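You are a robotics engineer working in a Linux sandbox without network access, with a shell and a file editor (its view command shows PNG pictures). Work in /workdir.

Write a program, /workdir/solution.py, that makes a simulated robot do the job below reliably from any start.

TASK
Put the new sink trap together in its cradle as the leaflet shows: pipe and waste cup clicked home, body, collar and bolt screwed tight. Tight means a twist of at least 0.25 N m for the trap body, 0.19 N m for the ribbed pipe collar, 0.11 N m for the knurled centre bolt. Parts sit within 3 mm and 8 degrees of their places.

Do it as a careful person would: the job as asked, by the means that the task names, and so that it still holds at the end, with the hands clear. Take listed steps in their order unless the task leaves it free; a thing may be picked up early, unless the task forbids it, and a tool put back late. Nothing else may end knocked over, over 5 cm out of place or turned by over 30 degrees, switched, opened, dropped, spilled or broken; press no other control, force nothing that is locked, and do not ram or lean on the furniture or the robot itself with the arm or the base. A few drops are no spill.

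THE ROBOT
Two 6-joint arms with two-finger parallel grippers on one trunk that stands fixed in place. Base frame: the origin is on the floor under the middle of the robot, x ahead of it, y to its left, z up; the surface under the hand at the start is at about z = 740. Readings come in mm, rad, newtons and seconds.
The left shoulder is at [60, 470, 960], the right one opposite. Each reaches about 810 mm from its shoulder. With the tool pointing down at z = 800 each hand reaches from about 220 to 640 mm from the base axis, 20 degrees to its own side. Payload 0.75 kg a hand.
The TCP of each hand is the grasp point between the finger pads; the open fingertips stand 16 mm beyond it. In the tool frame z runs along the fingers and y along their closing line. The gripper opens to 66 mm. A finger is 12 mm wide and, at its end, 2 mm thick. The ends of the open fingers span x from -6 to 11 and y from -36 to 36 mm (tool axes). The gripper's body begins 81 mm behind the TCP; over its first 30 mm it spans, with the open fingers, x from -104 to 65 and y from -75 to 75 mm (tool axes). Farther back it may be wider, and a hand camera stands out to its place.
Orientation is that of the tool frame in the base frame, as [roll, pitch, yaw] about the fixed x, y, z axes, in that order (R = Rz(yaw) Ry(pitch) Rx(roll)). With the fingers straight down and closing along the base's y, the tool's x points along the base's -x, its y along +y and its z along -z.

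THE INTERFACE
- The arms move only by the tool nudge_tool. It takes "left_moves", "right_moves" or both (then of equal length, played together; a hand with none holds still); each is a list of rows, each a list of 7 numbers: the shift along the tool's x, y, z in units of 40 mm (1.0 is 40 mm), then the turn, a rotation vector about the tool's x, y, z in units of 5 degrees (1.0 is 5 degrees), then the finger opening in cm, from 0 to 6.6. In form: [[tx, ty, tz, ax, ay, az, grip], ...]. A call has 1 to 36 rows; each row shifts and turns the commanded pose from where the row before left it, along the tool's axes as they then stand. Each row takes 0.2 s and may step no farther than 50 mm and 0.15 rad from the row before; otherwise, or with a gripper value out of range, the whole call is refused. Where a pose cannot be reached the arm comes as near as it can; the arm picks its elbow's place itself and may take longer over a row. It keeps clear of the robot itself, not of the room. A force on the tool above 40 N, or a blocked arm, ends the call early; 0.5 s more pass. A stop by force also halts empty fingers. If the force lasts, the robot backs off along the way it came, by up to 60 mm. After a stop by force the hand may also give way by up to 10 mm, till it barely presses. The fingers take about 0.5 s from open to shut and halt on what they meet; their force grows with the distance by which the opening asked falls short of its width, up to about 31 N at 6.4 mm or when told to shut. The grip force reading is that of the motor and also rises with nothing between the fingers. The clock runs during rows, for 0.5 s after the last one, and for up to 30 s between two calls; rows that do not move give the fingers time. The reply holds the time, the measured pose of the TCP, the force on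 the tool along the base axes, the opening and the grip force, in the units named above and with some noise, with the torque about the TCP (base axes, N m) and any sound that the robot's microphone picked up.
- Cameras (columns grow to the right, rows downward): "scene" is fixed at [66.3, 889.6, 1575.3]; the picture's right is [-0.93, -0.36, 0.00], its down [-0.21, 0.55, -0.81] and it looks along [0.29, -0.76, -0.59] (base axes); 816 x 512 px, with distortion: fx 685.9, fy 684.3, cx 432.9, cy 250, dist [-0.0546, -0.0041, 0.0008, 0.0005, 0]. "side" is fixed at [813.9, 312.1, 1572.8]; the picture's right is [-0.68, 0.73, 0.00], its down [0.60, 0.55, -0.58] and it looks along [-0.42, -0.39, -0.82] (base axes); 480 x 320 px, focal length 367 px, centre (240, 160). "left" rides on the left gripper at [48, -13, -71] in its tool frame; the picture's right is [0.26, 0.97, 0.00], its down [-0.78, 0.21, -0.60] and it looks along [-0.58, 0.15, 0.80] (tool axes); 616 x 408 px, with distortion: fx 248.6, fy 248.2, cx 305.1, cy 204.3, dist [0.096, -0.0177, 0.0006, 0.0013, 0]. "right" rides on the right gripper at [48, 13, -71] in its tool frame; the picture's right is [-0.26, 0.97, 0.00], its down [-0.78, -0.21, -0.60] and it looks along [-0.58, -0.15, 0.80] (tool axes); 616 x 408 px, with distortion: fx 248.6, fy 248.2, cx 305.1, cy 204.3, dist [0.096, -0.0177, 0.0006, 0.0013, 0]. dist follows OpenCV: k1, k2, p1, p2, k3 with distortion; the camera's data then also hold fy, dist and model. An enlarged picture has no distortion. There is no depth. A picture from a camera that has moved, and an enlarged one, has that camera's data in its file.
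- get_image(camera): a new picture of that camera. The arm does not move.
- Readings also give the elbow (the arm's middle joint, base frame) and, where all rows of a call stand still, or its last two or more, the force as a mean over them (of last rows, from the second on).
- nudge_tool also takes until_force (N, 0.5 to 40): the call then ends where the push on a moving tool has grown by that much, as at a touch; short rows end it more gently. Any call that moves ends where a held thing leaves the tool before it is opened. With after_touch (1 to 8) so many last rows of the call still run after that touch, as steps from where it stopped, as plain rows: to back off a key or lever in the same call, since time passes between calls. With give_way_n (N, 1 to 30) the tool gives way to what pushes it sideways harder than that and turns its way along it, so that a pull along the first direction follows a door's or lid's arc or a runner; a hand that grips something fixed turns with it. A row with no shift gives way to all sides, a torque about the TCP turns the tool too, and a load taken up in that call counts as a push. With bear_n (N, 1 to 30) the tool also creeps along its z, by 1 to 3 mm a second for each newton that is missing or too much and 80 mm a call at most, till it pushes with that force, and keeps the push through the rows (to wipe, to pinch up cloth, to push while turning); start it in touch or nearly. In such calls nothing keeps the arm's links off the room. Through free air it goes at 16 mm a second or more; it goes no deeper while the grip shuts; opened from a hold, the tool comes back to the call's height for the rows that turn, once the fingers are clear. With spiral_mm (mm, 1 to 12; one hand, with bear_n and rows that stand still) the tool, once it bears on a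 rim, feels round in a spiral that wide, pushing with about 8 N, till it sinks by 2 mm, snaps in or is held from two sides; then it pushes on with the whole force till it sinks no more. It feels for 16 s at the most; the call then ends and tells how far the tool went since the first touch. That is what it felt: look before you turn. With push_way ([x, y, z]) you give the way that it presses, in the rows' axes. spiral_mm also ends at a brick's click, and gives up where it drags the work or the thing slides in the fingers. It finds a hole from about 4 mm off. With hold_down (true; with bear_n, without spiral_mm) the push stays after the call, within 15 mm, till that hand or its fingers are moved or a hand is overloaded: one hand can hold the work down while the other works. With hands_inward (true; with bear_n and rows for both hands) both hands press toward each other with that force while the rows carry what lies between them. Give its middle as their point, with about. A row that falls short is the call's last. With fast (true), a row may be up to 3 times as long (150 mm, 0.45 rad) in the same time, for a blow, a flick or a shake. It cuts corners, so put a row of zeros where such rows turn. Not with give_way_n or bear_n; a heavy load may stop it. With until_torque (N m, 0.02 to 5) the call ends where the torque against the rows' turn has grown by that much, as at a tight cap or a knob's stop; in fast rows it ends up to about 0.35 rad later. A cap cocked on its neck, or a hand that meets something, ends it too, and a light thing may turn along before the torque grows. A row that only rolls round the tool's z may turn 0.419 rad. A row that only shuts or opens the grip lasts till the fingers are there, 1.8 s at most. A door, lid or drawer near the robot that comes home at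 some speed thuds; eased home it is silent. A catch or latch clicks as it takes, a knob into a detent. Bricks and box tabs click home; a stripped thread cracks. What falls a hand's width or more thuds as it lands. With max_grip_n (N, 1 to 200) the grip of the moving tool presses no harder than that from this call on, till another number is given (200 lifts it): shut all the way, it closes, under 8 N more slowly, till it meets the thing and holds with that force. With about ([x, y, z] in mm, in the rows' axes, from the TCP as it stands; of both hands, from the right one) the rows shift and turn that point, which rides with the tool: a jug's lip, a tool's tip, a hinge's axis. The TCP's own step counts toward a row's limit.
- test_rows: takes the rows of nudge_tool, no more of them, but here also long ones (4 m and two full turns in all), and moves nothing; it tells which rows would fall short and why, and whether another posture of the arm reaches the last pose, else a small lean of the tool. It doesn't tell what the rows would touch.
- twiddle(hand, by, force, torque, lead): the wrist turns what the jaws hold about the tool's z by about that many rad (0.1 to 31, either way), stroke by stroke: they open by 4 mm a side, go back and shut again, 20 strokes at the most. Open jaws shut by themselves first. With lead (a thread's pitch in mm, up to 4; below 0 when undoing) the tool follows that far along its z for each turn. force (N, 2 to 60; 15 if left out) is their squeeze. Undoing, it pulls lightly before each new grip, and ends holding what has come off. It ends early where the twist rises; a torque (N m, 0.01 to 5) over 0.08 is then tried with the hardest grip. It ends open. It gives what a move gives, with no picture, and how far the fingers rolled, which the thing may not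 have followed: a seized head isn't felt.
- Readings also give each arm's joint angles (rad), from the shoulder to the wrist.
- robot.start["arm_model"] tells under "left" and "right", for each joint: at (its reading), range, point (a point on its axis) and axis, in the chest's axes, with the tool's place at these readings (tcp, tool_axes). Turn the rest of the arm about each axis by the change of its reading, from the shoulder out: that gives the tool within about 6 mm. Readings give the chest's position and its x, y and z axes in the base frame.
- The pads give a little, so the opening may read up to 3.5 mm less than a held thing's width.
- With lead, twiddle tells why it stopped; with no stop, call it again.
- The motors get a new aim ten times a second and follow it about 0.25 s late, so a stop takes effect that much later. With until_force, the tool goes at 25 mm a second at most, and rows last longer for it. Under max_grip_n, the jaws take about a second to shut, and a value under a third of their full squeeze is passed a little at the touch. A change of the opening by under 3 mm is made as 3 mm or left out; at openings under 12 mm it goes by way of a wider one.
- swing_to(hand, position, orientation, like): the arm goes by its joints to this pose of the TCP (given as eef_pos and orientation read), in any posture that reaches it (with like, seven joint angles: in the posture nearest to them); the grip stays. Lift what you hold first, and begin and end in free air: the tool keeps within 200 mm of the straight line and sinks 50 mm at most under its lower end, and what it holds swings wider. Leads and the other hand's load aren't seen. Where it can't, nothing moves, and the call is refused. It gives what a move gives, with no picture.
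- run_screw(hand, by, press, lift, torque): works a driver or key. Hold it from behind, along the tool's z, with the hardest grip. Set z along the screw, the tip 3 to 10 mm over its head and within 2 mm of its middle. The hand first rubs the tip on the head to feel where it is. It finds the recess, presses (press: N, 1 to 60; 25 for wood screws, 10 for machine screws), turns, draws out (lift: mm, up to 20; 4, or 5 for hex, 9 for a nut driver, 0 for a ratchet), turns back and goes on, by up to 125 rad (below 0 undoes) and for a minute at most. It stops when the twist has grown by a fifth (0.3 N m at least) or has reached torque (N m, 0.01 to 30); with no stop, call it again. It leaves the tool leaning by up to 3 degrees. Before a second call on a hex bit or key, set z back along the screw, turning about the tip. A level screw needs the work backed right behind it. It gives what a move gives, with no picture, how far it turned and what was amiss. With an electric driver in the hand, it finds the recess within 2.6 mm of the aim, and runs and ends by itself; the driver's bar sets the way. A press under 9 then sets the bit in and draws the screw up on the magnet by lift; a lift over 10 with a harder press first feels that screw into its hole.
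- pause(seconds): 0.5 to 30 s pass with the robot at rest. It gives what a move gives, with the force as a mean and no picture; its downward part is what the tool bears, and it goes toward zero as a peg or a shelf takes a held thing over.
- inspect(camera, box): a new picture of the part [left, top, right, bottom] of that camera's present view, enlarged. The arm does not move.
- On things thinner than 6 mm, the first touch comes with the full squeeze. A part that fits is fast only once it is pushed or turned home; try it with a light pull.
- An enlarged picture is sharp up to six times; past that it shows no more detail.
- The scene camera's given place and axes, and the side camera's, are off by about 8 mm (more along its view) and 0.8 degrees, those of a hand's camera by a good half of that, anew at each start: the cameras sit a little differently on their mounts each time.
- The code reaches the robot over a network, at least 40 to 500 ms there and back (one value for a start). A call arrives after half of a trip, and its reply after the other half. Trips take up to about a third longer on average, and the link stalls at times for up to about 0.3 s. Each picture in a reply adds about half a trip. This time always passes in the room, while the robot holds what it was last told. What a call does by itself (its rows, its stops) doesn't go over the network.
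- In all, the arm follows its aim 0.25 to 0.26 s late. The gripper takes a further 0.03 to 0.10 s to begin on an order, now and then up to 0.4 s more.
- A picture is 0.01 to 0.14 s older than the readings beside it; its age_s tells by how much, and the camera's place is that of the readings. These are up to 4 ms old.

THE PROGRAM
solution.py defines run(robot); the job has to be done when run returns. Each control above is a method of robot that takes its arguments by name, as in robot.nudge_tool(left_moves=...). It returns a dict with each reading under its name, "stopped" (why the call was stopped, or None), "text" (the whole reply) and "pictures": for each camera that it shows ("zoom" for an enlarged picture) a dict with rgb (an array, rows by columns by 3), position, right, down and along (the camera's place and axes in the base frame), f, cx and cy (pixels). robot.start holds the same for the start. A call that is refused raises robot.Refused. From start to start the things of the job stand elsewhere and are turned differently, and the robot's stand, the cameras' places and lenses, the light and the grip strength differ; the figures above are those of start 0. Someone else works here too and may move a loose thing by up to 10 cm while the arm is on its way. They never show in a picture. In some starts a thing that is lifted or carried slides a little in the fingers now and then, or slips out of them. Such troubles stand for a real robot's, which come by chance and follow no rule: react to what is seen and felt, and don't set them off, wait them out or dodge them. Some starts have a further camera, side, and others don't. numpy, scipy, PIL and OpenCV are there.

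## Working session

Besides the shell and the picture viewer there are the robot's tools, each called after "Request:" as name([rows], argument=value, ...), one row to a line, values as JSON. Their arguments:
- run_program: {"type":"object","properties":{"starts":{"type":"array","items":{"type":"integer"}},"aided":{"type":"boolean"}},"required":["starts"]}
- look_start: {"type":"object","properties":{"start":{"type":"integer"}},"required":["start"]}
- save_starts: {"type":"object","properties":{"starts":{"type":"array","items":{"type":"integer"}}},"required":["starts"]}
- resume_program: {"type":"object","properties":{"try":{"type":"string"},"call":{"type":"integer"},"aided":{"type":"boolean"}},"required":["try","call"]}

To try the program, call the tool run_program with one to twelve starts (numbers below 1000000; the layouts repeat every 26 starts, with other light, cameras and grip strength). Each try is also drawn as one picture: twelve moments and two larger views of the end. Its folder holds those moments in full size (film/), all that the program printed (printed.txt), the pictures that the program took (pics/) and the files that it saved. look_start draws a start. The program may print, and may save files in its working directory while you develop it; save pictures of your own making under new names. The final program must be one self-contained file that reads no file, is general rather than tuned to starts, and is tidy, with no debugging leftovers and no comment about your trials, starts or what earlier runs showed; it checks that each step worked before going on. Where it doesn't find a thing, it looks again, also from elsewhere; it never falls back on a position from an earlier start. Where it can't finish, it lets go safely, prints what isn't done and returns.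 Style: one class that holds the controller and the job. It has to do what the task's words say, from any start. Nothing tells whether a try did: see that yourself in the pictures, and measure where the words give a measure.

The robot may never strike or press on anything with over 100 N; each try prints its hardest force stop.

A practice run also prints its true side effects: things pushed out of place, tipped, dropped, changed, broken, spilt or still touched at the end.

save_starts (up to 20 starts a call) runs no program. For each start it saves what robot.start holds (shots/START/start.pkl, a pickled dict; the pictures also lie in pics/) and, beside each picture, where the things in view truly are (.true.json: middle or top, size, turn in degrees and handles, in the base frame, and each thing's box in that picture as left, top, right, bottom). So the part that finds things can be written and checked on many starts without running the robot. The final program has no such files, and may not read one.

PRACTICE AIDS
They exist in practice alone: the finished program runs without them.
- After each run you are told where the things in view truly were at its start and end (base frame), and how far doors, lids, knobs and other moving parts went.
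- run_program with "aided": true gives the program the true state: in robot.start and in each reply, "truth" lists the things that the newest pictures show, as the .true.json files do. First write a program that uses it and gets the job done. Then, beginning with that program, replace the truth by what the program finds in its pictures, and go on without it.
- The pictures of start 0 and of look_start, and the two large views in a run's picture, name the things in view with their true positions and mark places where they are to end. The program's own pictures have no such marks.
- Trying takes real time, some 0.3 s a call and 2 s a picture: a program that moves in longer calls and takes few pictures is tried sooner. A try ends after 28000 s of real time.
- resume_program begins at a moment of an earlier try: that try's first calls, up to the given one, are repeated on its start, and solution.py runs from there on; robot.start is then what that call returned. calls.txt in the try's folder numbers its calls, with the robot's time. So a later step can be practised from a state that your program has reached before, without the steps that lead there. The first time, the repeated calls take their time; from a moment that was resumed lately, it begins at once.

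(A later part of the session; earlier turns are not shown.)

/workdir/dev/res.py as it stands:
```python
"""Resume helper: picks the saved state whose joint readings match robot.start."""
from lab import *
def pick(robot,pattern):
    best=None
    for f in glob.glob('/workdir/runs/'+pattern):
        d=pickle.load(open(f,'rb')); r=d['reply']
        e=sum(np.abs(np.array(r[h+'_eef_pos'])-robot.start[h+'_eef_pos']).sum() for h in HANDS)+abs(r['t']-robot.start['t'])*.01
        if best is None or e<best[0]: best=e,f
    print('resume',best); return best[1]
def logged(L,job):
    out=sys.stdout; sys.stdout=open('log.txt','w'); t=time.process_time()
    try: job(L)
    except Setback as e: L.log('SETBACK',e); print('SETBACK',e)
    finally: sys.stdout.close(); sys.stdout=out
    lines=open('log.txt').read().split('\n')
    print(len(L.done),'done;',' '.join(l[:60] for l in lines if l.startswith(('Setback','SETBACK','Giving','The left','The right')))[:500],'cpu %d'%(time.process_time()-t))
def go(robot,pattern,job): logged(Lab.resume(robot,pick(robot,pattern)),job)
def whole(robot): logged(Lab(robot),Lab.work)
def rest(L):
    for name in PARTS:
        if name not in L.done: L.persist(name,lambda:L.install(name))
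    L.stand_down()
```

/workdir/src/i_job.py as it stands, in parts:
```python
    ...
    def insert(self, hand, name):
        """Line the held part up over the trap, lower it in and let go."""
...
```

```bash
cd /workdir && cat src/i_job.py
```

```text
    # -------- handling

    def check(self, camera, name):
        """Whether a close picture shows a part about where it is believed to be."""
        return self.see(self.look(camera, self.corners(name)), name)

    def look_at_trap(self, camera, name):
        """A close picture of a part at the trap, from which the trap is placed anew."""
        points = np.r_[self.corners('trap'), self.corners(name)]
        view = self.look(camera, points[points[:, 2] > self.where(name)[2, 3] - 90], 16)
        self.loosen_board(0.3)
        self.loosen('trap', (0.3, 0.3, 0.05), 0.15)
        if not self.see(view, 'trap'):
            doubt = self.doubt.copy()
            self.loosen_board(4)
            self.loosen('trap', (0, 0, 2), 0)
            if not self.see(view, 'trap', 0.6):
                self.doubt = doubt
        return view

    def check_at_trap(self, camera, name):
        return self.see(self.look_at_trap(camera, name), name)

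    def close_on(self, hand, name):
        """Grip a part, gently at first if the other hand holds the work, and make sure that it is between the fingers."""
        width = PARTS[name].width
        if self.arms[OTHER[hand]].opening == 0:
            self.set_fingers(hand, 0, 5)
        self.set_fingers(hand, 0)
        if name == 'washer':
            self.set_fingers(hand, 0, SOFT_GRIP)
        if not max(width - 4, 1) < self.arms[hand].gap < width + 2:
            raise Setback(f'the fingers did not close on the {name}')

    def release(self, hand):
        """Note that a hand no longer holds its part."""
        arm = self.arms[hand]
        name, at = arm.held, self.where(arm.held)
        arm.held, self.solids[name] = None, SHAPES[name]
        self.assume(name, at, freedom(1.5, 3, 2 * (name == 'body')))

    def open_from(self, hand, name):
        """Ease off and let go of a part."""
        arm = self.arms[hand]
        if arm.held:
            self.release(hand)
        self.bear(hand, self.tool(hand)[None], 0)
        self.set_fingers(hand, 13 if name in BY_THE_WALL else self.opening(name))
        arm.aim = arm.q + slack(arm.q, arm.sides)

    def withdraw(self, hand):
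        self.glide(hand, self.stand_off(self.tool(hand)), relax=True)

    def take(self, hand, name, grip):
        """Pick a part up with a grip, unless a close look shows that it lies otherwise than was planned for."""
        arm = self.arms[hand]
        arm.opening = self.opening(name)
        self.travel(hand, self.stand_off(self.frames[name] @ grip), rest=2)
        self.loosen(name, (2, 2, 0.5), 1 if lean(self.frames[name]) < 2 * DEG else 5, 3 * (name == 'body'))
        for share in (0.35, 0):
            if not self.check(hand, name):
                raise Setback(f'the {name} is not where it was')
            if not np.isfinite(self.handling_costs(hand, name, self.frames[name], grip[None], self.obstacles([name]))[0]):
                return
            self.glide(hand, self.stand_off(self.frames[name] @ grip, share), 8, rest=2)
        if not self.settle(hand, self.frames[name] @ grip):
            raise Setback(f'the fingers did not get round the {name}')
        self.close_on(hand, name)
        self.assume(name, inverse(self.tool(hand)) @ self.frames[name], freedom(1.5, 4, 3 * (name == 'body')))
        arm.held = name
        if name == 'washer':
            self.solids[name] = placed(SHAPES[name], inverse(self.frames[name]) @ SQUASHED @ self.frames[name])
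        self.glide(hand, shifted(self.tool(hand), 30 * Z))
        if not self.check(hand, name):
            raise Setback(f'the {name} did not come up')

    def placing(self, hand, name, at=None):
        """The turn about its own axis with which the held part is best brought to a pose or onto the trap, and what
        speaks against it."""
        part, rise = PARTS[name], 30
        if at is None:
            at, rise = self.on_axis(name, part.drop + 1.5), part.entry - part.drop + 20
        spins = spun(Z, np.r_[0, 3, -3] * DEG if name == 'body' else AZIMUTHS)
        costs = self.handling_costs(hand, name, at, spins @ inverse(self.frames[name]), self.obstacles(), rise, leniency=3)
        best = 0 if name == 'body' and np.isfinite(costs[0]) else costs.argmin()
        return Record(spin=spins[best], cost=costs[best])

    def put_down(self, hand, name, planned=None):
        """Set the held part down on the board, in the pose planned for it or in the one that suits best."""
        at = planned
        if at is None or not np.isfinite(self.placing(hand, name, at).cost):
            at = min(self.stops(name), key=lambda stop: self.placing(hand, name, stop).cost, default=None)
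        if at is None or not np.isfinite(self.placing(hand, name, at).cost):
            raise Setback(f'there is no place for the {name}')
        at = at @ self.placing(hand, name, at).spin
        self.travel(hand, shifted(at, 25 * Z) @ inverse(self.frames[name]), rest=2)
        self.loosen(name, 0.5, 2, 1 * (name == 'body'))
        self.see(self.look(hand), 'board')
        if not self.check(hand, name):
            raise Setback(f'the {name} has left the hand')
        self.glide(hand, shifted(at, 7 * Z) @ inverse(self.frames[name]), 5)
        foot = self.where(name)[:3, 3] - (self.corners(name)[:, 2].min() - BOARD_Z + 1) * Z
        self.lower(hand, self.frames[name][:3, 3], foot, 20)
        self.open_from(hand, name)
        self.withdraw(hand)
        if not self.check(hand, name):
            raise Setback(f'the {name} did not stay where it was put')

    def fetch(self, name, aside=False):
        """Get a part into a hand so that it can be fitted, or only set it aside."""
        stop = None
        for _ in range(10):
            hand = self.holder(name)
            if hand and not aside and stop is None and np.isfinite(self.placing(hand, name).cost):
                return
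            if hand:
                self.put_down(hand, name, stop)
                if aside:
                    return
            if name not in self.frames:
                raise Setback(f'the {name} is not to be found')
            plan = self.plan(name, aside)
            if plan.cost > HARD and not aside and self.unblock(name, plan.cost):
                continue
            if not np.isfinite(plan.cost):
                raise Setback(f'there is no way to take the {name}')
            stop = plan.stop
            self.failed_grips.append((name, plan.hand, plan.grip[:3, 2]))
            self.take(plan.hand, name, plan.grip)
            self.failed_grips.pop()
        raise Setback(f'the {name} could not be taken')

    def set_aside(self, name):
        self.persist(name, lambda: self.fetch(name, aside=True))

    def unblock(self, name, cost):
        """Set aside a neighbour that makes a part hard to handle, if there is one."""
        places = np.array([self.where(thing)[:2, 3] for thing in (name, 'trap')])
        for other in self.things(but=[name, 'trap']):
            if norm(self.where(other)[:2, 3] - places).min() < 130 and \
                    self.plan(name, ignored=[other]).cost < cost - 2 * DETOUR and self.plan(other, aside=True).cost < cost:
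                self.set_aside(other)
                return True
        return False

    def clear_the_way(self):
        """While the trap is still low, set aside what the spout would hit and what would be hard to get at later."""
        for name in list(PARTS)[2:]:
            if name in self.frames:
                corners = carry(inverse(self.frames['trap']), self.corners(name))
                hit = ((norm(corners[:, :2]) < 74) & (corners[:, 2] > 55)).any()
                cost = np.inf if hit else self.plan(name, ignored=parts_before(name), ahead=True).cost
                if cost > HARD and self.plan(name, aside=True).cost < cost - DETOUR:
                    self.set_aside(name)

    # -------- fitting

    def offset(self, name):
        """How high a part's foot is on the trap's axis, how far beside it, and how much the part leans."""
        local = inverse(self.frames['trap']) @ self.where(name)
        return local[2, 3], norm(local[:2, 3]), lean(local)

    def engaged(self, name):
        """Whether a part is so far on its way that it only needs pushing or turning."""
        (height, beside, tilt), part = self.offset(name), PARTS[name]
        return beside < 6 and tilt < 25 * DEG and part.seat - 4 < height < part.entry + (-7 if name == 'washer' else 12)

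    def seated(self, name):
        height, beside, tilt = self.offset(name)
        return abs(height - PARTS[name].seat) < 1.3 and beside < 2.5 and tilt < 2.5 * DEG

    def approach(self, hand, name, tools):
        """Bring a hand to the first of the poses it will work in at the trap, and the other to watch from the side."""
        self.travel(hand, tools[0], rest=2, relax=True)
        busy = [solid for q in self.posture(hand, np.array(tools)) for solid in self.arm_solids(hand, q, OPEN)]
        self.face(OTHER[hand], self.on_axis(name, PARTS[name].drop)[:3, 3], 260, 17 * DEG, busy, make_way=False)

    def hold_cup(self, hand, hold):
        """Grip the cup from the side."""
        def tool():
            return self.on_axis(None, STEADYING) @ hold

        self.arms[hand].opening = OPEN
        self.travel(hand, self.backed(tool(), 55), rest=2)
        for back in (25, 0):
            self.look_at_trap(hand, 'trap')
            self.glide(hand, self.backed(tool(), back), 8, rest=2)
        self.settle(hand, tool())
        self.close_on(hand, 'cup')
        self.follow(hand, self.arms[hand].q[None], rest=0, relax=True)

    def check_beside(self, hand, name):
        """Check a part at the trap with the other hand's camera, else with the hand's own."""
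        return any(self.check_at_trap(camera, name) for camera in (OTHER[hand], hand))

    def insert(self, hand, name):
        """Line the held part up over the trap, lower it in and let go."""
        part, watcher = PARTS[name], OTHER[hand]
        spin = self.placing(hand, name).spin

        def tool_at(height):
            return self.on_axis(name, height) @ spin @ inverse(self.frames[name])

        def lower_to(height, gate):
            return self.lower(hand, self.frames[name][:3, 3], self.on_axis(name, height)[:3, 3], gate)

        self.approach(hand, name, [tool_at(part.entry + 24), tool_at(part.drop), self.stand_off(tool_at(part.entry))])
        for attempt in range(4):
            self.loosen(name, 1, 3, 2 * (name == 'body'))
            if not any([self.check_at_trap(camera, name) for camera in (hand, watcher)]):
                raise Setback(f'the {name} has left the hand')
            self.glide(hand, tool_at(part.entry + (4 if attempt else 8)), 5, rest=2)
            self.loosen(name, 0.2, 0.3)
            self.check_beside(hand, name)
            if name in BY_THE_WALL:
                # The fingertips have to stay above the rim, or they would push it over as they open.
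                tips = carry(inverse(self.frames[name]), [(-2, 0, 16), (8, 0, 16)])[:, 2].min()
                lower_to(part.entry + 1.2 - tips, 0)
                break
            height = max(part.drop, part.entry - 6)
            lower_to(height, part.entry - height)
            self.loosen(name, 0.7, 2)
            if self.check_beside(hand, name) and self.offset(name)[0] < part.entry - 1.5 and self.offset(name)[1] < 3:
                lower_to(part.drop, 99)
                break
            self.glide(hand, shifted(self.tool(hand), 3 * Z), 5, rest=2)
        else:
            raise Setback(f'the {name} does not go in')
        self.open_from(hand, name)
        self.withdraw(hand)
        self.confirm(hand, name, part.rest)

    def confirm(self, hand, name, expected):
        if not (self.find_on_trap(name, (OTHER[hand], hand), expected) and self.engaged(name)):
            raise Setback(f'the {name} is not on its way to its seat')

    def find_on_trap(self, name, cameras, expected, least=0.45):
        """Whether a part is to be seen on the trap, at the height expected or at any other, or askew."""
        part, spin = PARTS[name], 3 * (name == 'body')
        yaw = spun(Z, heading(self.where(name)[:3, 0]) - heading(self.on_axis(name, 0)[:3, 0]))
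        self.assume(name, self.on_axis(name, expected) @ yaw, freedom((0.7, 0.7, 1), 1, spin))
        views, trials = [self.look_at_trap(camera, name) for camera in cameras], []
        for height, slackness in [(expected, 0.4), *itertools.product(np.arange(part.seat, part.entry + 4, 7), [1]),
                                  (part.entry, 2.5), (part.rest + 5, 2.5)]:
            self.assume(name, self.on_axis(name, height) @ yaw, freedom((1, 1, 3.5), 6, 2 * spin) * slackness)
            found = self.compare(views[0], name)
            self.assume(name, found.pose, freedom(0.7, 1.5, spin) * max(slackness, 1))
            trials.append(((found.score + self.compare(views[1], name).score) / 2 - 0.03 * slackness, found.pose))
            if trials[-1][0] > part.clear - 0.03:
                break
        self.assume(name, max(trials, key=lambda trial: trial[0])[1], freedom(0.7, 1.5, spin))
        return any([self.see(view, name, least) for view in views])

    def tamp(self, name, wider):
        """Push a part that hangs askew down to its seat with both fingertips, opened wider than usual by so much.
        The gasket can only catch on the cup's flat rim, and is pinched into line with the cup instead."""
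        part, top, up = PARTS[name], SHAPES[name][0].corners[:, 1].max(), self.where(name)[:3, 2]
        pinch, gap = name == 'gasket', min(TAMPING[name] + wider, OPEN)
        tips = np.array([3, 0, 10] if pinch else [8, 0, 16])
        poses = spun(Z, AZIMUTHS) @ tool_axes(0, np.arange(10, 56, 5)[:, None] * DEG) @ pose(-tips)

        def ends():
            return self.on_axis(None, self.offset(name)[0] + top + 15), self.on_axis(None, part.seat + (0 if pinch else top + 1))

        high, low = ends()
        costs = np.array([sum(self.awkwardness(hand, at @ poses, min(gap + 6, OPEN), self.obstacles([name]), -2)
                              for at in (high, low)) for hand in HANDS])
        costs += 12 * ((low @ poses)[..., :3, 1] @ unit(np.cross(Z, up))) ** 2
        if not np.isfinite(costs.min()):
            raise Setback(f'there is no room to work on the {name}')
        side, *index = np.unravel_index(costs.argmin(), costs.shape)
        hand, tool = HANDS[side], poses[tuple(index)]
        self.arms[hand].opening = gap
        self.approach(hand, name, [shifted(high @ tool, 15 * Z), low @ tool, self.stand_off(high @ tool)])
        self.check_at_trap(hand, name)
        high, low = ends()
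        self.glide(hand, high @ tool, 5, rest=2)
        self.lower(hand, tips, low[:3, 3], high[2, 3] - low[2, 3] - 8)
        if pinch:
            self.set_fingers(hand, 0, 8)
            self.set_fingers(hand, OPEN)
        self.glide(hand, high @ tool, 5)
        self.withdraw(hand)
        self.confirm(hand, name, part.seat)

    def press(self, hand, name):
        """Push a gripped part down, a little harder each time, till all has clicked home that should have."""
        goal, force = shifted(self.tool(hand), -1.5 * Z), 2
        while self.clicks < clicks_due(name) and force < 26:
            force += 2
            self.bear(hand, np.array([goal, goal]), force)
        if force > 2:
            self.bear(hand, np.array([goal, goal]), np.array([force / 2, 1]))
        return self.clicks >= clicks_due(name)

    def stroke(self, hand, name, angle, idle, enough, careful):
        """Turn a gripped part clockwise by an angle; whether two readings in a row showed enough twist on the way.
        Idle collects the torques of turning freely."""
        part, start, at = PARTS[name], self.tool(hand), self.on_axis(name, self.offset(name)[0])
        done, twists = 0.0, [0.0, 0.0]
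        self.bear(hand, start[None], 4)
        while (done < angle - 1e-6 or twists[-1] > enough) and min(twists[-2:]) <= enough:
            step = (1 if twists[-1] > enough else 3 if twists[-1] > 0.08 else 7.5) * DEG if careful else angle - done
            angles = -np.linspace(done, done + step, int(step / (6 * DEG)) + 2)[1:]
            path = [shifted(turned(start, a * at[:3, 2], at[:3, 3]), part.pitch * a / (2 * np.pi) * Z) for a in angles]
            if not self.bear(hand, np.array(path), 4):
                raise Setback(f'the hand was held up while turning the {name}')
            done += step
            torque = self.reply[hand + '_ft_torque'][2]
            twists.append(torque - np.median(idle))
            if twists[-1] < 0.06:
                idle.append(torque)
        change = turn_vector(self.tool(hand) @ inverse(start))[2]
        self.frames[name] = self.frames[name] @ pose(part.pitch * change / (2 * np.pi) * Z, turn(change * Z))
        self.loosen(name, 0.15, 0.2, 2 * (name == 'body'))
        return min(twists[-2:]) > enough

    def screw(self, hand, name, grips, twist):
        """Screw a part down, stroke by stroke; whether it came to a twist. It stops if a click comes undone."""
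        part, idle, angle, clicks = PARTS[name], [IDLE_TORQUE] * 2, (len(grips) - 1) * AZIMUTHS[1], self.clicks
        for count in range(int(1.6 * (self.offset(name)[0] - part.seat) / part.pitch * 2 * np.pi / angle) + 8):
            left = self.offset(name)[0] - part.seat - part.pitch * angle / (2 * np.pi)
            tight = self.stroke(hand, name, angle, idle, twist + SURPLUS, careful=left < 0.4 + 0.27 * part.pitch)
            if tight or self.clicks < clicks:
                return tight
            self.open_from(hand, name)
            tools = self.on_axis(None, self.offset(name)[0]) @ grips[::-1]
            self.follow(hand, self.posture(hand, tools), rest=2)
            if count % 3 == 1:
                self.loosen(name, (0.2, 0.2, 0.6), 0.3)
                if not self.check_beside(hand, name):
                    raise Setback(f'the {name} is not on its thread')
            if self.arms[OTHER[hand]].opening == 0:
                self.settle(hand, self.on_axis(None, self.offset(name)[0]) @ grips[0], 0.8)
            self.close_on(hand, name)
        return False

    def fasten(self, name, twist, steady=False):
        """Take a part that rests on the trap, and click it home or screw it down to a twist, if need be with the cup
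        held steady."""
        plans = [self.sweep(hand, name, hold) for hand in HANDS for hold in (self.cup_holds(OTHER[hand]) if steady else [None])]
        plan = min(plans, key=lambda plan: plan.cost, default=Record(cost=np.inf))
        if not np.isfinite(plan.cost):
            raise Setback(f'there is no room to work on the {name}')
        hand, other, grips, at = plan.hand, OTHER[plan.hand], plan.grips, self.on_axis(None, self.offset(name)[0])
        self.arms[hand].opening = self.opening(name)
        if steady:
            self.hold_cup(other, plan.hold.pose)
            self.travel(hand, self.stand_off(at @ grips[0]), make_way=False, rest=2)
        else:
            self.approach(hand, name, np.r_[self.stand_off(at @ grips[[0, -1]]), at @ grips[::3]])
        self.check_at_trap(hand, name)
        tool = self.on_axis(None, self.offset(name)[0]) @ grips[0]
        self.glide(hand, tool, 8, rest=2)
        self.settle(hand, tool, 0.8 if steady else 1.2)
        self.close_on(hand, name)
        tight = name in CLICKED or self.screw(hand, name, grips, twist)
        if steady:
            self.set_fingers(other, OPEN)
        home = name in ('body', 'collar') or self.press(hand, name)
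        self.open_from(hand, name)
        self.withdraw(hand)
        if steady:
            self.glide(other, self.backed(self.tool(other), 55), relax=True)
        self.confirm(hand, name, PARTS[name].seat)
        if not (tight and home):
            raise Setback(f'the {name} did not become fast')

    def join(self, name):
        """Make a part that sits in its place a piece of the trap."""
        if not self.seated(name):
            raise Setback(f'the {name} is not in its place')
        yaw = heading((inverse(self.frames['trap']) @ self.frames.pop(name))[:3, 0])
        self.solids['trap'] = self.solids['trap'] + placed(SHAPES[name], pose(PARTS[name].seat * Z, turn(yaw * Z)))
        self.done.append(name)
        self.clicks = min(self.clicks, clicks_due(name))

    def install(self, name):
        """Do whatever is still to be done about a part."""
        if name not in self.frames or self.holder(name) or not self.engaged(name):
            self.fetch(name)
            self.insert(self.holder(name), name)
        if name in TAMPING:
            for wider in (0, 1.5, -1):
                if not self.seated(name):
                    self.tamp(name, wider)
        else:
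            if name == 'bolt':
                self.fasten(name, SNUG)
            self.fasten(name, PARTS[name].twist, steady=name == 'bolt')
        self.join(name)

    # -------- setbacks, and the job as a whole

    def back_off(self, hand):
        """Let go of what a hand doesn't carry, and draw it back from whatever it is close to."""
        arm = self.arms[hand]
        if arm.held and arm.gap < max(PARTS[arm.held].width - 8, 1):
            self.release(hand)
        if not arm.held and arm.opening == 0:
            self.bear(hand, self.tool(hand)[None], 0)
            self.set_fingers(hand, arm.gap + 12)
        if self.room(hand, arm.q[None]).min() < 15:
            tool = self.tool(hand)
            self.glide(hand, shifted(tool, 35 * Z) if arm.held else self.stand_off(tool), relax=True)

    def regain(self, hand, name):
        """Place a part anew that may have slid in the fingers; if it can't be made out there, lay it on the board."""
        for shift, tilt in ((2, 5), (4, 12), (8, 25)):
            self.loosen(name, shift, tilt, tilt * (name == 'body'))
            if self.check(hand, name):
                return
        for stop in sorted(self.stops(name), key=lambda stop: self.placing(hand, name, stop).cost)[:3]:
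            if self.reach(hand, shifted(stop, 15 * Z) @ self.placing(hand, name, stop).spin @ inverse(self.frames[name])):
                self.open_from(hand, name)
                self.withdraw(hand)
                return

    def recover(self, name):
        """Get the hands clear after a setback, and see where the part in question is now."""
        for hand in HANDS:
            self.back_off(hand)
        if self.holder(name):
            self.regain(self.holder(name), name)
        if self.holder(name):
            return
        if name in self.frames and name not in self.done and parts_before(name) == self.done and self.offset(name)[1] < 60:
            last = self.frames[name]
            for hand, steepness in zip(HANDS, (20, 35)):
                self.face(hand, self.on_axis(name, PARTS[name].drop)[:3, 3], 260, steepness * DEG)
            if self.find_on_trap(name, HANDS, PARTS[name].rest, PARTS[name].clear - 0.08):
                return
            self.frames[name] = last
        self.find(name)

    def persist(self, name, step):
        """Take a step with a part, and try again from wherever a setback leaves it."""
        for attempt in range(8):
            try:
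                if attempt:
                    self.recover(name)
                    if name not in self.frames:
                        break
                return step()
            except (Setback, self.robot.Refused) as setback:
                print(f'Setback: {setback}.')
        raise Setback(f'the {name} could not be dealt with')

    def stand_down(self):
        """Put down what is held, and take the hands clear."""
        for hand, arm in self.arms.items():
            try:
                self.back_off(hand)
                if arm.held:
                    self.put_down(hand, arm.held)
                self.travel(hand, PARKED[hand], relax=True)
            except (Setback, self.robot.Refused) as setback:
                print(f'The {hand} hand is not parked: {setback}.')

    def work(self):
        try:
            self.find_board()
            self.survey(SEARCH_ORDER)
            self.clear_the_way()
            for name in PARTS:
                self.persist(name, lambda: self.install(name))
        except (Setback, self.robot.Refused) as setback:
            print(f'Giving up: {setback}.')
        self.stand_down()
        missing = [name for name in PARTS if name not in self.done]
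        print('Not done: ' + ', '.join(missing) + '.' if missing else 'The trap is put together.')


def run(robot):
    TrapFitter(robot).work()
```

```bash
cd /workdir && cat dev/lab.py && cat > solution.py <<'E'
import sys; sys.path.insert(0,'/workdir/dev')
from res import *
def run(robot): whole(robot)
E
```

```text
"""Development helpers: a subclass with logging."""
from common import *
import re,traceback
NM={'red bowl seal':'seal','blue pipe washer':'washer','black waste gasket':'gasket','trap bowl':'trap','trap body':'body','tail pipe':'pipe','ribbed pipe collar':'collar','waste cup':'cup','waste flange':'flange','knurled centre bolt':'bolt','domed stopper':'stopper','teal trap board':'board'}
def layout(s): return {NM.get(k,k):t for k,t in truth(s%26).items()}
class Lab(TrapFitter):
    n=0; pictures=True; calls=0
    def log(self,*a): print('%4d %5.0f'%(self.calls,self.reply['t']),*a,flush=True)
    def rel(self,T): return carry(inverse(self.frames['board']),T[:3,3]).round(1)
    def compare(self,view,name):
        self.last=f=super().compare(view,name); return f
    def see(self,view,name,*a,**k):
        ok=super().see(view,name,*a,**k); f=self.last; T=self.where(name)
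        self.log('  see' if ok else '  MISS',name,view.camera,'%.2f n%d st%.1f'%(f.score,f.count,f.strain),'at',T[:3,3].round(1) if name=='board' else self.rel(T),'tilt',(T[:2,2]/DEG).round(1),'yaw %.1f'%(heading(T[:3,0])/DEG) if name in('body','board','trap') else '','#%d'%(self.n+1))
        self.shot(view,[name],('' if ok else 'MISS ')+name); return ok
    def shot(self,view,names,text=''):
        self.n+=1
        if not self.pictures: return
        self.orient(view); im=draw(view,[placed(self.solids[n],self.seen_at(n,view)) for n in names],self.in_the_way(view,names[0]),text=' '*12+text,spacing=7)
        cv2.imwrite('dbg_%03d.jpg'%self.n,im)
    def take_in(self,reply):
        super().take_in(reply)
        if self.tz is not None: self.tz.append(reply)
        if reply is not self.robot.start:
            self.calls+=1; extra=[l for l in reply['text'].split('\n') if l and not l.startswith(('left_','right_','t:','chest','left joints','right joints','stops so far'))]
            if extra: self.log('  !',*extra)
    def look(self,*a,**k):
        self.calls+=1; return super().look(*a,**k)
    def state(self):
        d={k:v for k,v in vars(self).items() if k not in('robot','last')}
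        for v in d['first_views'].values(): v.cache={}
        return d
    def save(self,path,**more): pickle.dump(dict(self.state(),**more),open(path,'wb'))
    @classmethod
    def resume(cls,robot,path):
        L=cls.__new__(cls); vars(L).update(pickle.load(open(path,'rb'))); L.robot=robot or Record(start=None)
        L.failed_grips=getattr(L,'failed_grips',[]); L.random=np.random.default_rng(0); L.clicks=getattr(L,'clicks',len(set(CLICKED)&set(L.done))); L.solids.update({k:v for k,v in SHAPES.items() if not L.holder(k)}); return L
    def st(self,hand):
        r=self.reply; return 'gap %.1f gf %.0f F %s Tz %.2f tcp %s'%(r[hand+'_finger_gap'],r[hand+'_grip_force'],r[hand+'_contact_force'],r[hand+'_ft_torque'][2],self.rel(self.tool(hand)))
    def close_on(self,hand,name):
        try: super().close_on(hand,name)
        finally:
            if not getattr(self,'quiet',0): self.log('  shut',hand,name,self.st(hand))
    def open_from(self,hand,name):
        if self.arms[hand].held: self.log('  open',hand,name,'at',self.rel(self.where(name)),self.st(hand))
        super().open_from(hand,name)
    def plan(self,name,*a,**k):
        p=super().plan(name,*a,**k)
        self.log('plan',name,a,k,'NONE' if not np.isfinite(p.cost) else '%s %.1f t%d'%(p.hand,p.cost,round((np.pi-lean(p.grip))/DEG)*(1 if p.grip[2,0]<=0 else -1))+(' via(%d,%d%s)'%(*self.rel(p.stop)[:2],' lying' if lean(p.stop)>.5 else '') if p.stop is not None else ''))
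        return p
    def settle(self,hand,goal,*a,**k):
        self.tr=[]; self.pt=(np.zeros(3),goal[:3,3]); ok=super().settle(hand,goal,*a,**k); m=difference(goal,self.tool(hand)); self.pt=None
        self.log('  settle',ok,' '.join(self.tr),m[:3].round(1),'%.1fdeg'%(norm(m[3:])/DEG)); return ok
    def stroke(self,hand,name,angle,idle,enough,careful):
        self.quiet=1; self.tz=[]; t=super().stroke(hand,name,angle,idle,enough,careful); T=self.where(name)
        self.log('  stroke',name,'%.0f'%(angle/DEG),'z %.1f'%self.offset(name)[0],'yaw %.0f'%(heading(T[:3,0])/DEG),'gap',self.arms[hand].gap,' '.join('%d'%round(100*r[hand+'_ft_torque'][2]) for r in self.tz[1:]),'idle %.2f'%np.median(idle),t); self.tz=None; return t
    tz=None
    def install(self,name):
        self.quiet=0; self.tries=getattr(self,'tries',0)+1; self.save('at_%04d_%s.pkl'%(self.calls,name)); self.log('=====',name); super().install(name)
    def recover(self,name):
        self.save('at_%04d_%s_recover.pkl'%(self.calls,name)); self.log('RECOVER',name); super().recover(name)
    def set_aside(self,name): self.log('ASIDE',name); super().set_aside(name)
    def hold_cup(self,hand,hold):
        super().hold_cup(hand,hold); self.log('  hold',hand,self.tool(hand)[:3,2],self.st(hand))
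    def sweep(self,hand,name,hold=None):
        p=super().sweep(hand,name,hold)
        if hold: return p
        self.log('  sweep',hand,'%.1f'%p.cost,'' if not np.isfinite(p.cost) else '%d t%.0f az%.0f'%(len(p.grips),180-lean(p.grips[0])/DEG,heading(p.grips[0][:3,2])/DEG)); return p
    def reach(self,hand,goal,*a,**k):
        ok=super().reach(hand,goal,*a,**k)
        if not ok: self.log('  NOWAY',hand,self.rel(goal))
        return ok
    def join(self,name):
        self.quiet=0; self.log('join',name,np.round(self.offset(name),2)); super().join(name)
    def recognise(self,name,views,spots):
        self.trials=[]; ok=super().recognise(name,views,spots); self.log('recognise',name,ok,' '.join(self.trials[:6]),len(self.trials)); return ok
    def try_out(self,name,at,views):
        r=super().try_out(name,at,views); getattr(self,'trials',[]).append('%.2f@(%d,%d)T%d'%(r.score,*self.rel(r.pose)[:2],lean(r.pose)/DEG)); return r
    def press(self,hand,name):
        c=self.calls; ok=super().press(hand,name); self.log('  press',ok,2+2*(self.calls-c-1),'N',self.st(hand)); return ok
    def lower(self,hand,point,goal,gate):
        self.tr=[]; self.pt=(point,goal); r=super().lower(hand,point,goal,gate); self.pt=None
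        e=carry(self.tool(hand),point)-goal
        self.log('  lower gate %.1f:'%gate,' '.join(self.tr),'-> %.1f/%.1f'%(norm(e[:2]),e[2]),'F',self.reply[hand+'_contact_force'],'gap',self.arms[hand].gap); return r
    pt=None
    def steer(self,hand,shift,*a):
        if self.pt: e=carry(self.tool(hand),self.pt[0])-self.pt[1]; self.tr.append('%.1f/%.1f'%(norm(e[:2]),e[2]))
        super().steer(hand,shift,*a)
    def tamp(self,name,wider):
        self.log('tamp',name,np.round(self.offset(name),2)); super().tamp(name,wider)
```

Request:
run_program(starts=[130,131,133,135])

```text
start 130: the program ran to its end; ended at 1843 s after 966 calls; force stops 0; side effects: none; picture: runs/068_start130/film.png
truly, at the start (base frame, mm): red bowl seal middle [400.0, 135.0, 761.0], turned -90.0 degrees; blue pipe washer middle [535.0, 155.0, 762.0], turned -90.0 degrees; black waste gasket middle [395.0, -180.0, 761.0], turned -90.0 degrees; waste flange middle [432.0, -384.0, 752.0], turned 83.0 degrees; domed stopper middle [621.0, -272.0, 761.0], turned 25.0 degrees; trap body middle [351.0, 257.0, 790.0], turned 91.0 degrees; tail pipe middle [581.0, 76.0, 797.0], turned -137.0 degrees; ribbed pipe collar middle [489.0, -90.0, 761.0], turned -108.0 degrees; waste cup middle [511.0, 87.0, 773.0], turned -76.0 degrees; knurled centre bolt middle [635.0, 23.0, 770.0], turned -77.0 degrees; trap bowl middle [525.0, -5.0, 778.0], turned -90.0 degrees; teal trap board middle [480.0, -5.0, 755.0], turned -90.0 degrees; leaflet middle [762.0, -7.0, 873.0], turned -91.0 degrees
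truly, at the end (base frame, mm): red bowl seal middle [526.0, -5.0, 792.0], turned -26.0 degrees; blue pipe washer middle [525.0, -5.0, 877.0], turned -137.0 degrees; black waste gasket middle [525.0, -5.0, 948.0], turned -153.0 degrees; waste flange middle [525.0, -5.0, 945.0], turned -145.0 degrees; domed stopper middle [525.0, -5.0, 966.0], turned 18.0 degrees; trap body middle [525.0, -20.0, 834.0], turned -90.0 degrees; tail pipe middle [525.0, -5.0, 872.0], turned -136.0 degrees; ribbed pipe collar middle [525.0, -5.0, 874.0], turned -137.0 degrees; waste cup middle [525.0, -5.0, 925.0], turned -47.0 degrees; knurled centre bolt middle [525.0, -5.0, 947.0], turned -71.0 degrees
10 done; Setback: the arm was held up on its way. Setback: the pipe is not in its place. cpu 156

start 131: the program ran to its end; ended at 1551 s after 945 calls; force stops 0; side effects: none; picture: runs/068_start131/film.png
truly, at the start (base frame, mm): red bowl seal middle [400.0, 185.0, 761.0], turned -90.0 degrees; blue pipe washer middle [535.0, 205.0, 762.0], turned -90.0 degrees; black waste gasket middle [395.0, -130.0, 761.0], turned -90.0 degrees; waste flange middle [453.0, -320.0, 756.0], turned -138.0 degrees; domed stopper middle [584.0, -226.0, 761.0], turned 141.0 degrees; trap body middle [512.0, 308.0, 790.0], turned 124.0 degrees; tail pipe middle [621.0, 219.0, 797.0], turned 36.0 degrees; ribbed pipe collar middle [492.0, -49.0, 761.0], turned -54.0 degrees; waste cup middle [339.0, -9.0, 773.0], turned 148.0 degrees; knurled centre bolt middle [604.0, -26.0, 770.0], turned 41.0 degrees; teal trap board middle [480.0, 45.0, 755.0], turned -90.0 degrees; trap bowl middle [525.0, 45.0, 778.0], turned -90.0 degrees
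truly, at the end (base frame, mm): red bowl seal middle [525.0, 45.0, 792.0], turned -36.0 degrees; blue pipe washer middle [525.0, 46.0, 877.0], turned -94.0 degrees; black waste gasket middle [525.0, 45.0, 948.0], turned -121.0 degrees; waste flange middle [526.0, 46.0, 945.0], turned -59.0 degrees; domed stopper middle [525.0, 46.0, 966.0], turned 131.0 degrees; trap body middle [524.0, 31.0, 834.0], turned -92.0 degrees; tail pipe middle [525.0, 46.0, 872.0], turned -25.0 degrees; ribbed pipe collar middle [525.0, 46.0, 874.0], turned -1.0 degrees; waste cup middle [525.0, 46.0, 925.0], turned 129.0 degrees; knurled centre bolt middle [525.0, 46.0, 947.0], turned -88.0 degrees
10 done; Setback: the body did not come up. Setback: the washer is not on its way to its seat. Setback: the arm was held up on its way. Setback: the stopper did not come up. cpu 146

start 133: the program ran to its end; ended at 1524 s after 910 calls; force stops 0; side effects: none; picture: runs/068_start133/film.png
truly, at the start (base frame, mm): red bowl seal middle [400.0, 135.0, 761.0], turned -90.0 degrees; blue pipe washer middle [535.0, 155.0, 762.0], turned -90.0 degrees; black waste gasket middle [395.0, -180.0, 761.0], turned -90.0 degrees; waste flange middle [511.0, -244.0, 757.0], turned -7.0 degrees; domed stopper middle [593.0, -302.0, 761.0], turned 28.0 degrees; trap body middle [463.0, 331.0, 790.0], turned 76.0 degrees; tail pipe middle [564.0, 322.0, 797.0], turned -147.0 degrees; ribbed pipe collar middle [306.0, -230.0, 759.0], turned 129.0 degrees; waste cup middle [418.0, -274.0, 773.0], turned 117.0 degrees; knurled centre bolt middle [616.0, -15.0, 770.0], turned 104.0 degrees; teal trap board middle [480.0, -5.0, 755.0], turned -90.0 degrees; trap bowl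 middle [525.0, -5.0, 778.0], turned -90.0 degrees
truly, at the end (base frame, mm): red bowl seal middle [526.0, -5.0, 792.0], turned -29.0 degrees; blue pipe washer middle [526.0, -5.0, 877.0], turned -138.0 degrees; black waste gasket middle [525.0, -5.0, 948.0], turned -158.0 degrees; waste flange middle [525.0, -6.0, 945.0], turned 139.0 degrees; domed stopper middle [525.0, -5.0, 966.0], turned 103.0 degrees; trap body middle [525.0, -19.0, 834.0], turned -93.0 degrees; tail pipe middle [525.0, -5.0, 872.0], turned -152.0 degrees; ribbed pipe collar middle [525.0, -5.0, 874.0], turned 24.0 degrees; waste cup middle [525.0, -5.0, 925.0], turned -175.0 degrees; knurled centre bolt middle [525.0, -5.0, 947.0], turned -4.0 degrees
10 done;  cpu 127

start 135: the program ran to its end; ended at 2119 s after 1084 calls; force stops 0; side effects: none; picture: runs/068_start135/film.png
truly, at the start (base frame, mm): red bowl seal middle [400.0, 135.0, 761.0], turned -90.0 degrees; blue pipe washer middle [535.0, 155.0, 762.0], turned -90.0 degrees; black waste gasket middle [395.0, -180.0, 761.0], turned -90.0 degrees; waste flange middle [449.0, -327.0, 757.0], turned 100.0 degrees; domed stopper middle [593.0, -338.0, 761.0], turned -47.0 degrees; trap body middle [358.0, 286.0, 790.0], turned 111.0 degrees; tail pipe middle [592.0, 34.0, 797.0], turned 131.0 degrees; ribbed pipe collar middle [504.0, -195.0, 761.0], turned -96.0 degrees; waste cup middle [331.0, -9.0, 773.0], turned -83.0 degrees; knurled centre bolt middle [614.0, -220.0, 770.0], turned -16.0 degrees; teal trap board middle [480.0, -5.0, 755.0], turned -90.0 degrees; trap bowl middle [525.0, -5.0, 778.0], turned -90.0 degrees
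truly, at the end (base frame, mm): red bowl seal middle [526.0, -5.0, 792.0], turned -1.0 degrees; blue pipe washer middle [525.0, -5.0, 877.0], turned -162.0 degrees; black waste gasket middle [525.0, -5.0, 948.0], turned 164.0 degrees; waste flange middle [524.0, -6.0, 945.0], turned 149.0 degrees; domed stopper middle [524.0, -5.0, 966.0], turned 28.0 degrees; trap body middle [525.0, -20.0, 834.0], turned -92.0 degrees; tail pipe middle [525.0, -5.0, 872.0], turned 148.0 degrees; ribbed pipe collar middle [525.0, -5.0, 874.0], turned -117.0 degrees; waste cup middle [525.0, -5.0, 925.0], turned -96.0 degrees; knurled centre bolt middle [525.0, -5.0, 947.0], turned -40.0 degrees
10 done; Setback: the seal is not on its way to its seat. Setback: the washer is not on its way to its seat. Setback: the flange did not come up. cpu 165
```

```bash
cd /workdir && for s in 130; do echo "== $s"; grep -n -B14 -A8 "^Setback" runs/068_start$s/log.txt | cut -c1-200; done
```

```text
== 130
81-  83   177   lower gate 13.8: 2.0/20.0 0.7/16.7 0.7/15.7 0.8/15.6 0.7/13.4 0.8/13.2 0.7/13.2 0.6/13.3 0.8/15.0 0.8/15.0 0.5/14.8 1.0/13.0 0.7/12.8 0.8/11.3 0.8/8.6 0.6/4.5 1.2/1.7 1.7/2.1 -> 0.6/-0
82-  86   182   see trap left 0.81 n288 st1.5 at [-0.4 -0.5  0. ] tilt [-0.1  0.1] yaw -0.3 #55
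83-  87   182   see trap right 0.87 n208 st0.6 at [-0.5 -0.5  0. ] tilt [-0.1  0.1] yaw -0.3 #56
84-  87   182   see seal left 0.91 n116 st0.0 at [ 0.2 -0.4 40. ] tilt [-0.4 -0.3]  #57
85-  87   182   see seal right 0.79 n31 st0.2 at [ 0.2 -0.2 40. ] tilt [-0.4 -0.3]  #58
86-  87   182 join seal [39.99  0.76  0.01]
87-  87   182 ===== body
88-  87   182 plan body (False,) {} left 3.0 t-40
89-  89   192   see body left 0.64 n506 st0.1 at [-173.6  246.3   -0.5] tilt [-0.2  0.1] yaw 90.4 #59
90-  91   195   see body left 0.63 n431 st0.9 at [-173.6  246.4   -0.5] tilt [-0.2  0. ] yaw 90.4 #60
91-  94   200   settle True 0.9/-1.7 1.0/-0.8 [-0.2  0.2 -0.1] 0.5deg
92-  95   201   shut left body gap 39.6 gf 32 F [-2.6, 2.2, 2.3] Tz 0.02 tcp [-172.3  240.7   74.7]
93-  97   203   see body left 0.55 n416 st0.2 at [-174.9  246.5   29.6] tilt [0.1 0.1] yaw 90.3 #61
94-  99   217   ! stopped in row 5 (left hand): the held thing left the tool; the commanded pose is now the measured one
95:Setback: the arm was held up on its way.
96-  99   217 RECOVER body
97- 104   226   see body left 0.72 n519 st0.1 at [-170.   218.1   -0.3] tilt [-0.3  0.2] yaw 104.0 #62
98- 104   226 recognise body True 0.72@(-169,218)T0 1
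99- 104   226 ===== body
100- 104   226 plan body (False,) {} left 3.3 t-40
101- 106   233   see body left 0.65 n489 st0.3 at [-169.6  217.9   -0.4] tilt [-0.2 -0.1] yaw 104.2 #63
102- 108   235   see body left 0.63 n418 st2.0 at [-169.7  218.    -0.4] tilt [-0.1 -0.2] yaw 104.1 #64
103- 110   239   settle True 0.8/1.0 [-1.  -0.1 -0.4] 0.2deg
--
179- 281   569   see pipe left 0.83 n159 st3.9 at [ 0.3 -1.1 75.4] tilt [-0.2  0.2]  #111
180- 281   569   sweep left 0.8 1 t40 az-45
181- 281   569   sweep right 0.8 1 t35 az45
182- 285   591   see trap right 0.63 n108 st0.4 at [-0.3 -0.9  0.1] tilt [0.1 0. ] yaw -0.2 #112
183- 285   591   see pipe right 0.81 n165 st0.9 at [ 0.2 -0.9 75.4] tilt [-0.1  0.1]  #113
184- 288   596   settle True 2.4/0.4 2.4/0.7 [ 0.3  0.6 -0.5] 0.5deg
185- 289   597   shut right pipe gap 30.7 gf 33 F [2.9, 1.9, -0.4] Tz 0.03 tcp [ -0.4  -1.7 159.7]
186- 295   605   ! heard: snap
187- 296   606   press True 14 N gap 30.7 gf 33 F [-2.4, -2.2, 1.8] Tz 0.02 tcp [ -1.6  -2.7 158.1]
188- 300   611   see trap left 0.62 n439 st1.2 at [-0.2 -0.9  0.1] tilt [-0. -0.] yaw -0.2 #114
189- 301   611   see trap right 0.62 n118 st1.3 at [-0.2 -0.7  0.1] tilt [0.1 0.1] yaw -0.1 #115
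190- 301   611   see pipe left 0.74 n125 st0.0 at [-0.4 -0.7 73.4] tilt [ 1.4 -3.7]  #116
191- 301   611   MISS pipe right 0.78 n163 st45.9 at [-0.4 -0.7 73.4] tilt [ 1.4 -3.7]  #117
192- 301   611 join pipe [73.24  0.3   0.07]
193:Setback: the pipe is not in its place.
194- 301   611 RECOVER pipe
195- 304   618   see trap left 0.59 n433 st1.0 at [-0.3 -0.7  0.1] tilt [-0.  0.] yaw -0.1 #118
196- 305   618   see trap right 0.70 n244 st1.8 at [-0.2 -0.8  0.1] tilt [0. 0.] yaw -0.0 #119
197- 305   618   see pipe left 0.72 n160 st0.2 at [-0.4 -1.3 73.9] tilt [ 0.1 -0.5]  #120
198- 305   618   see pipe right 0.77 n160 st2.4 at [-0.5 -0.9 74.1] tilt [ 0.1 -0.1]  #121
199- 305   618 ===== pipe
200- 305   618   sweep left 0.8 1 t40 az-45
201- 305   618   sweep right 0.8 1 t35 az45
```

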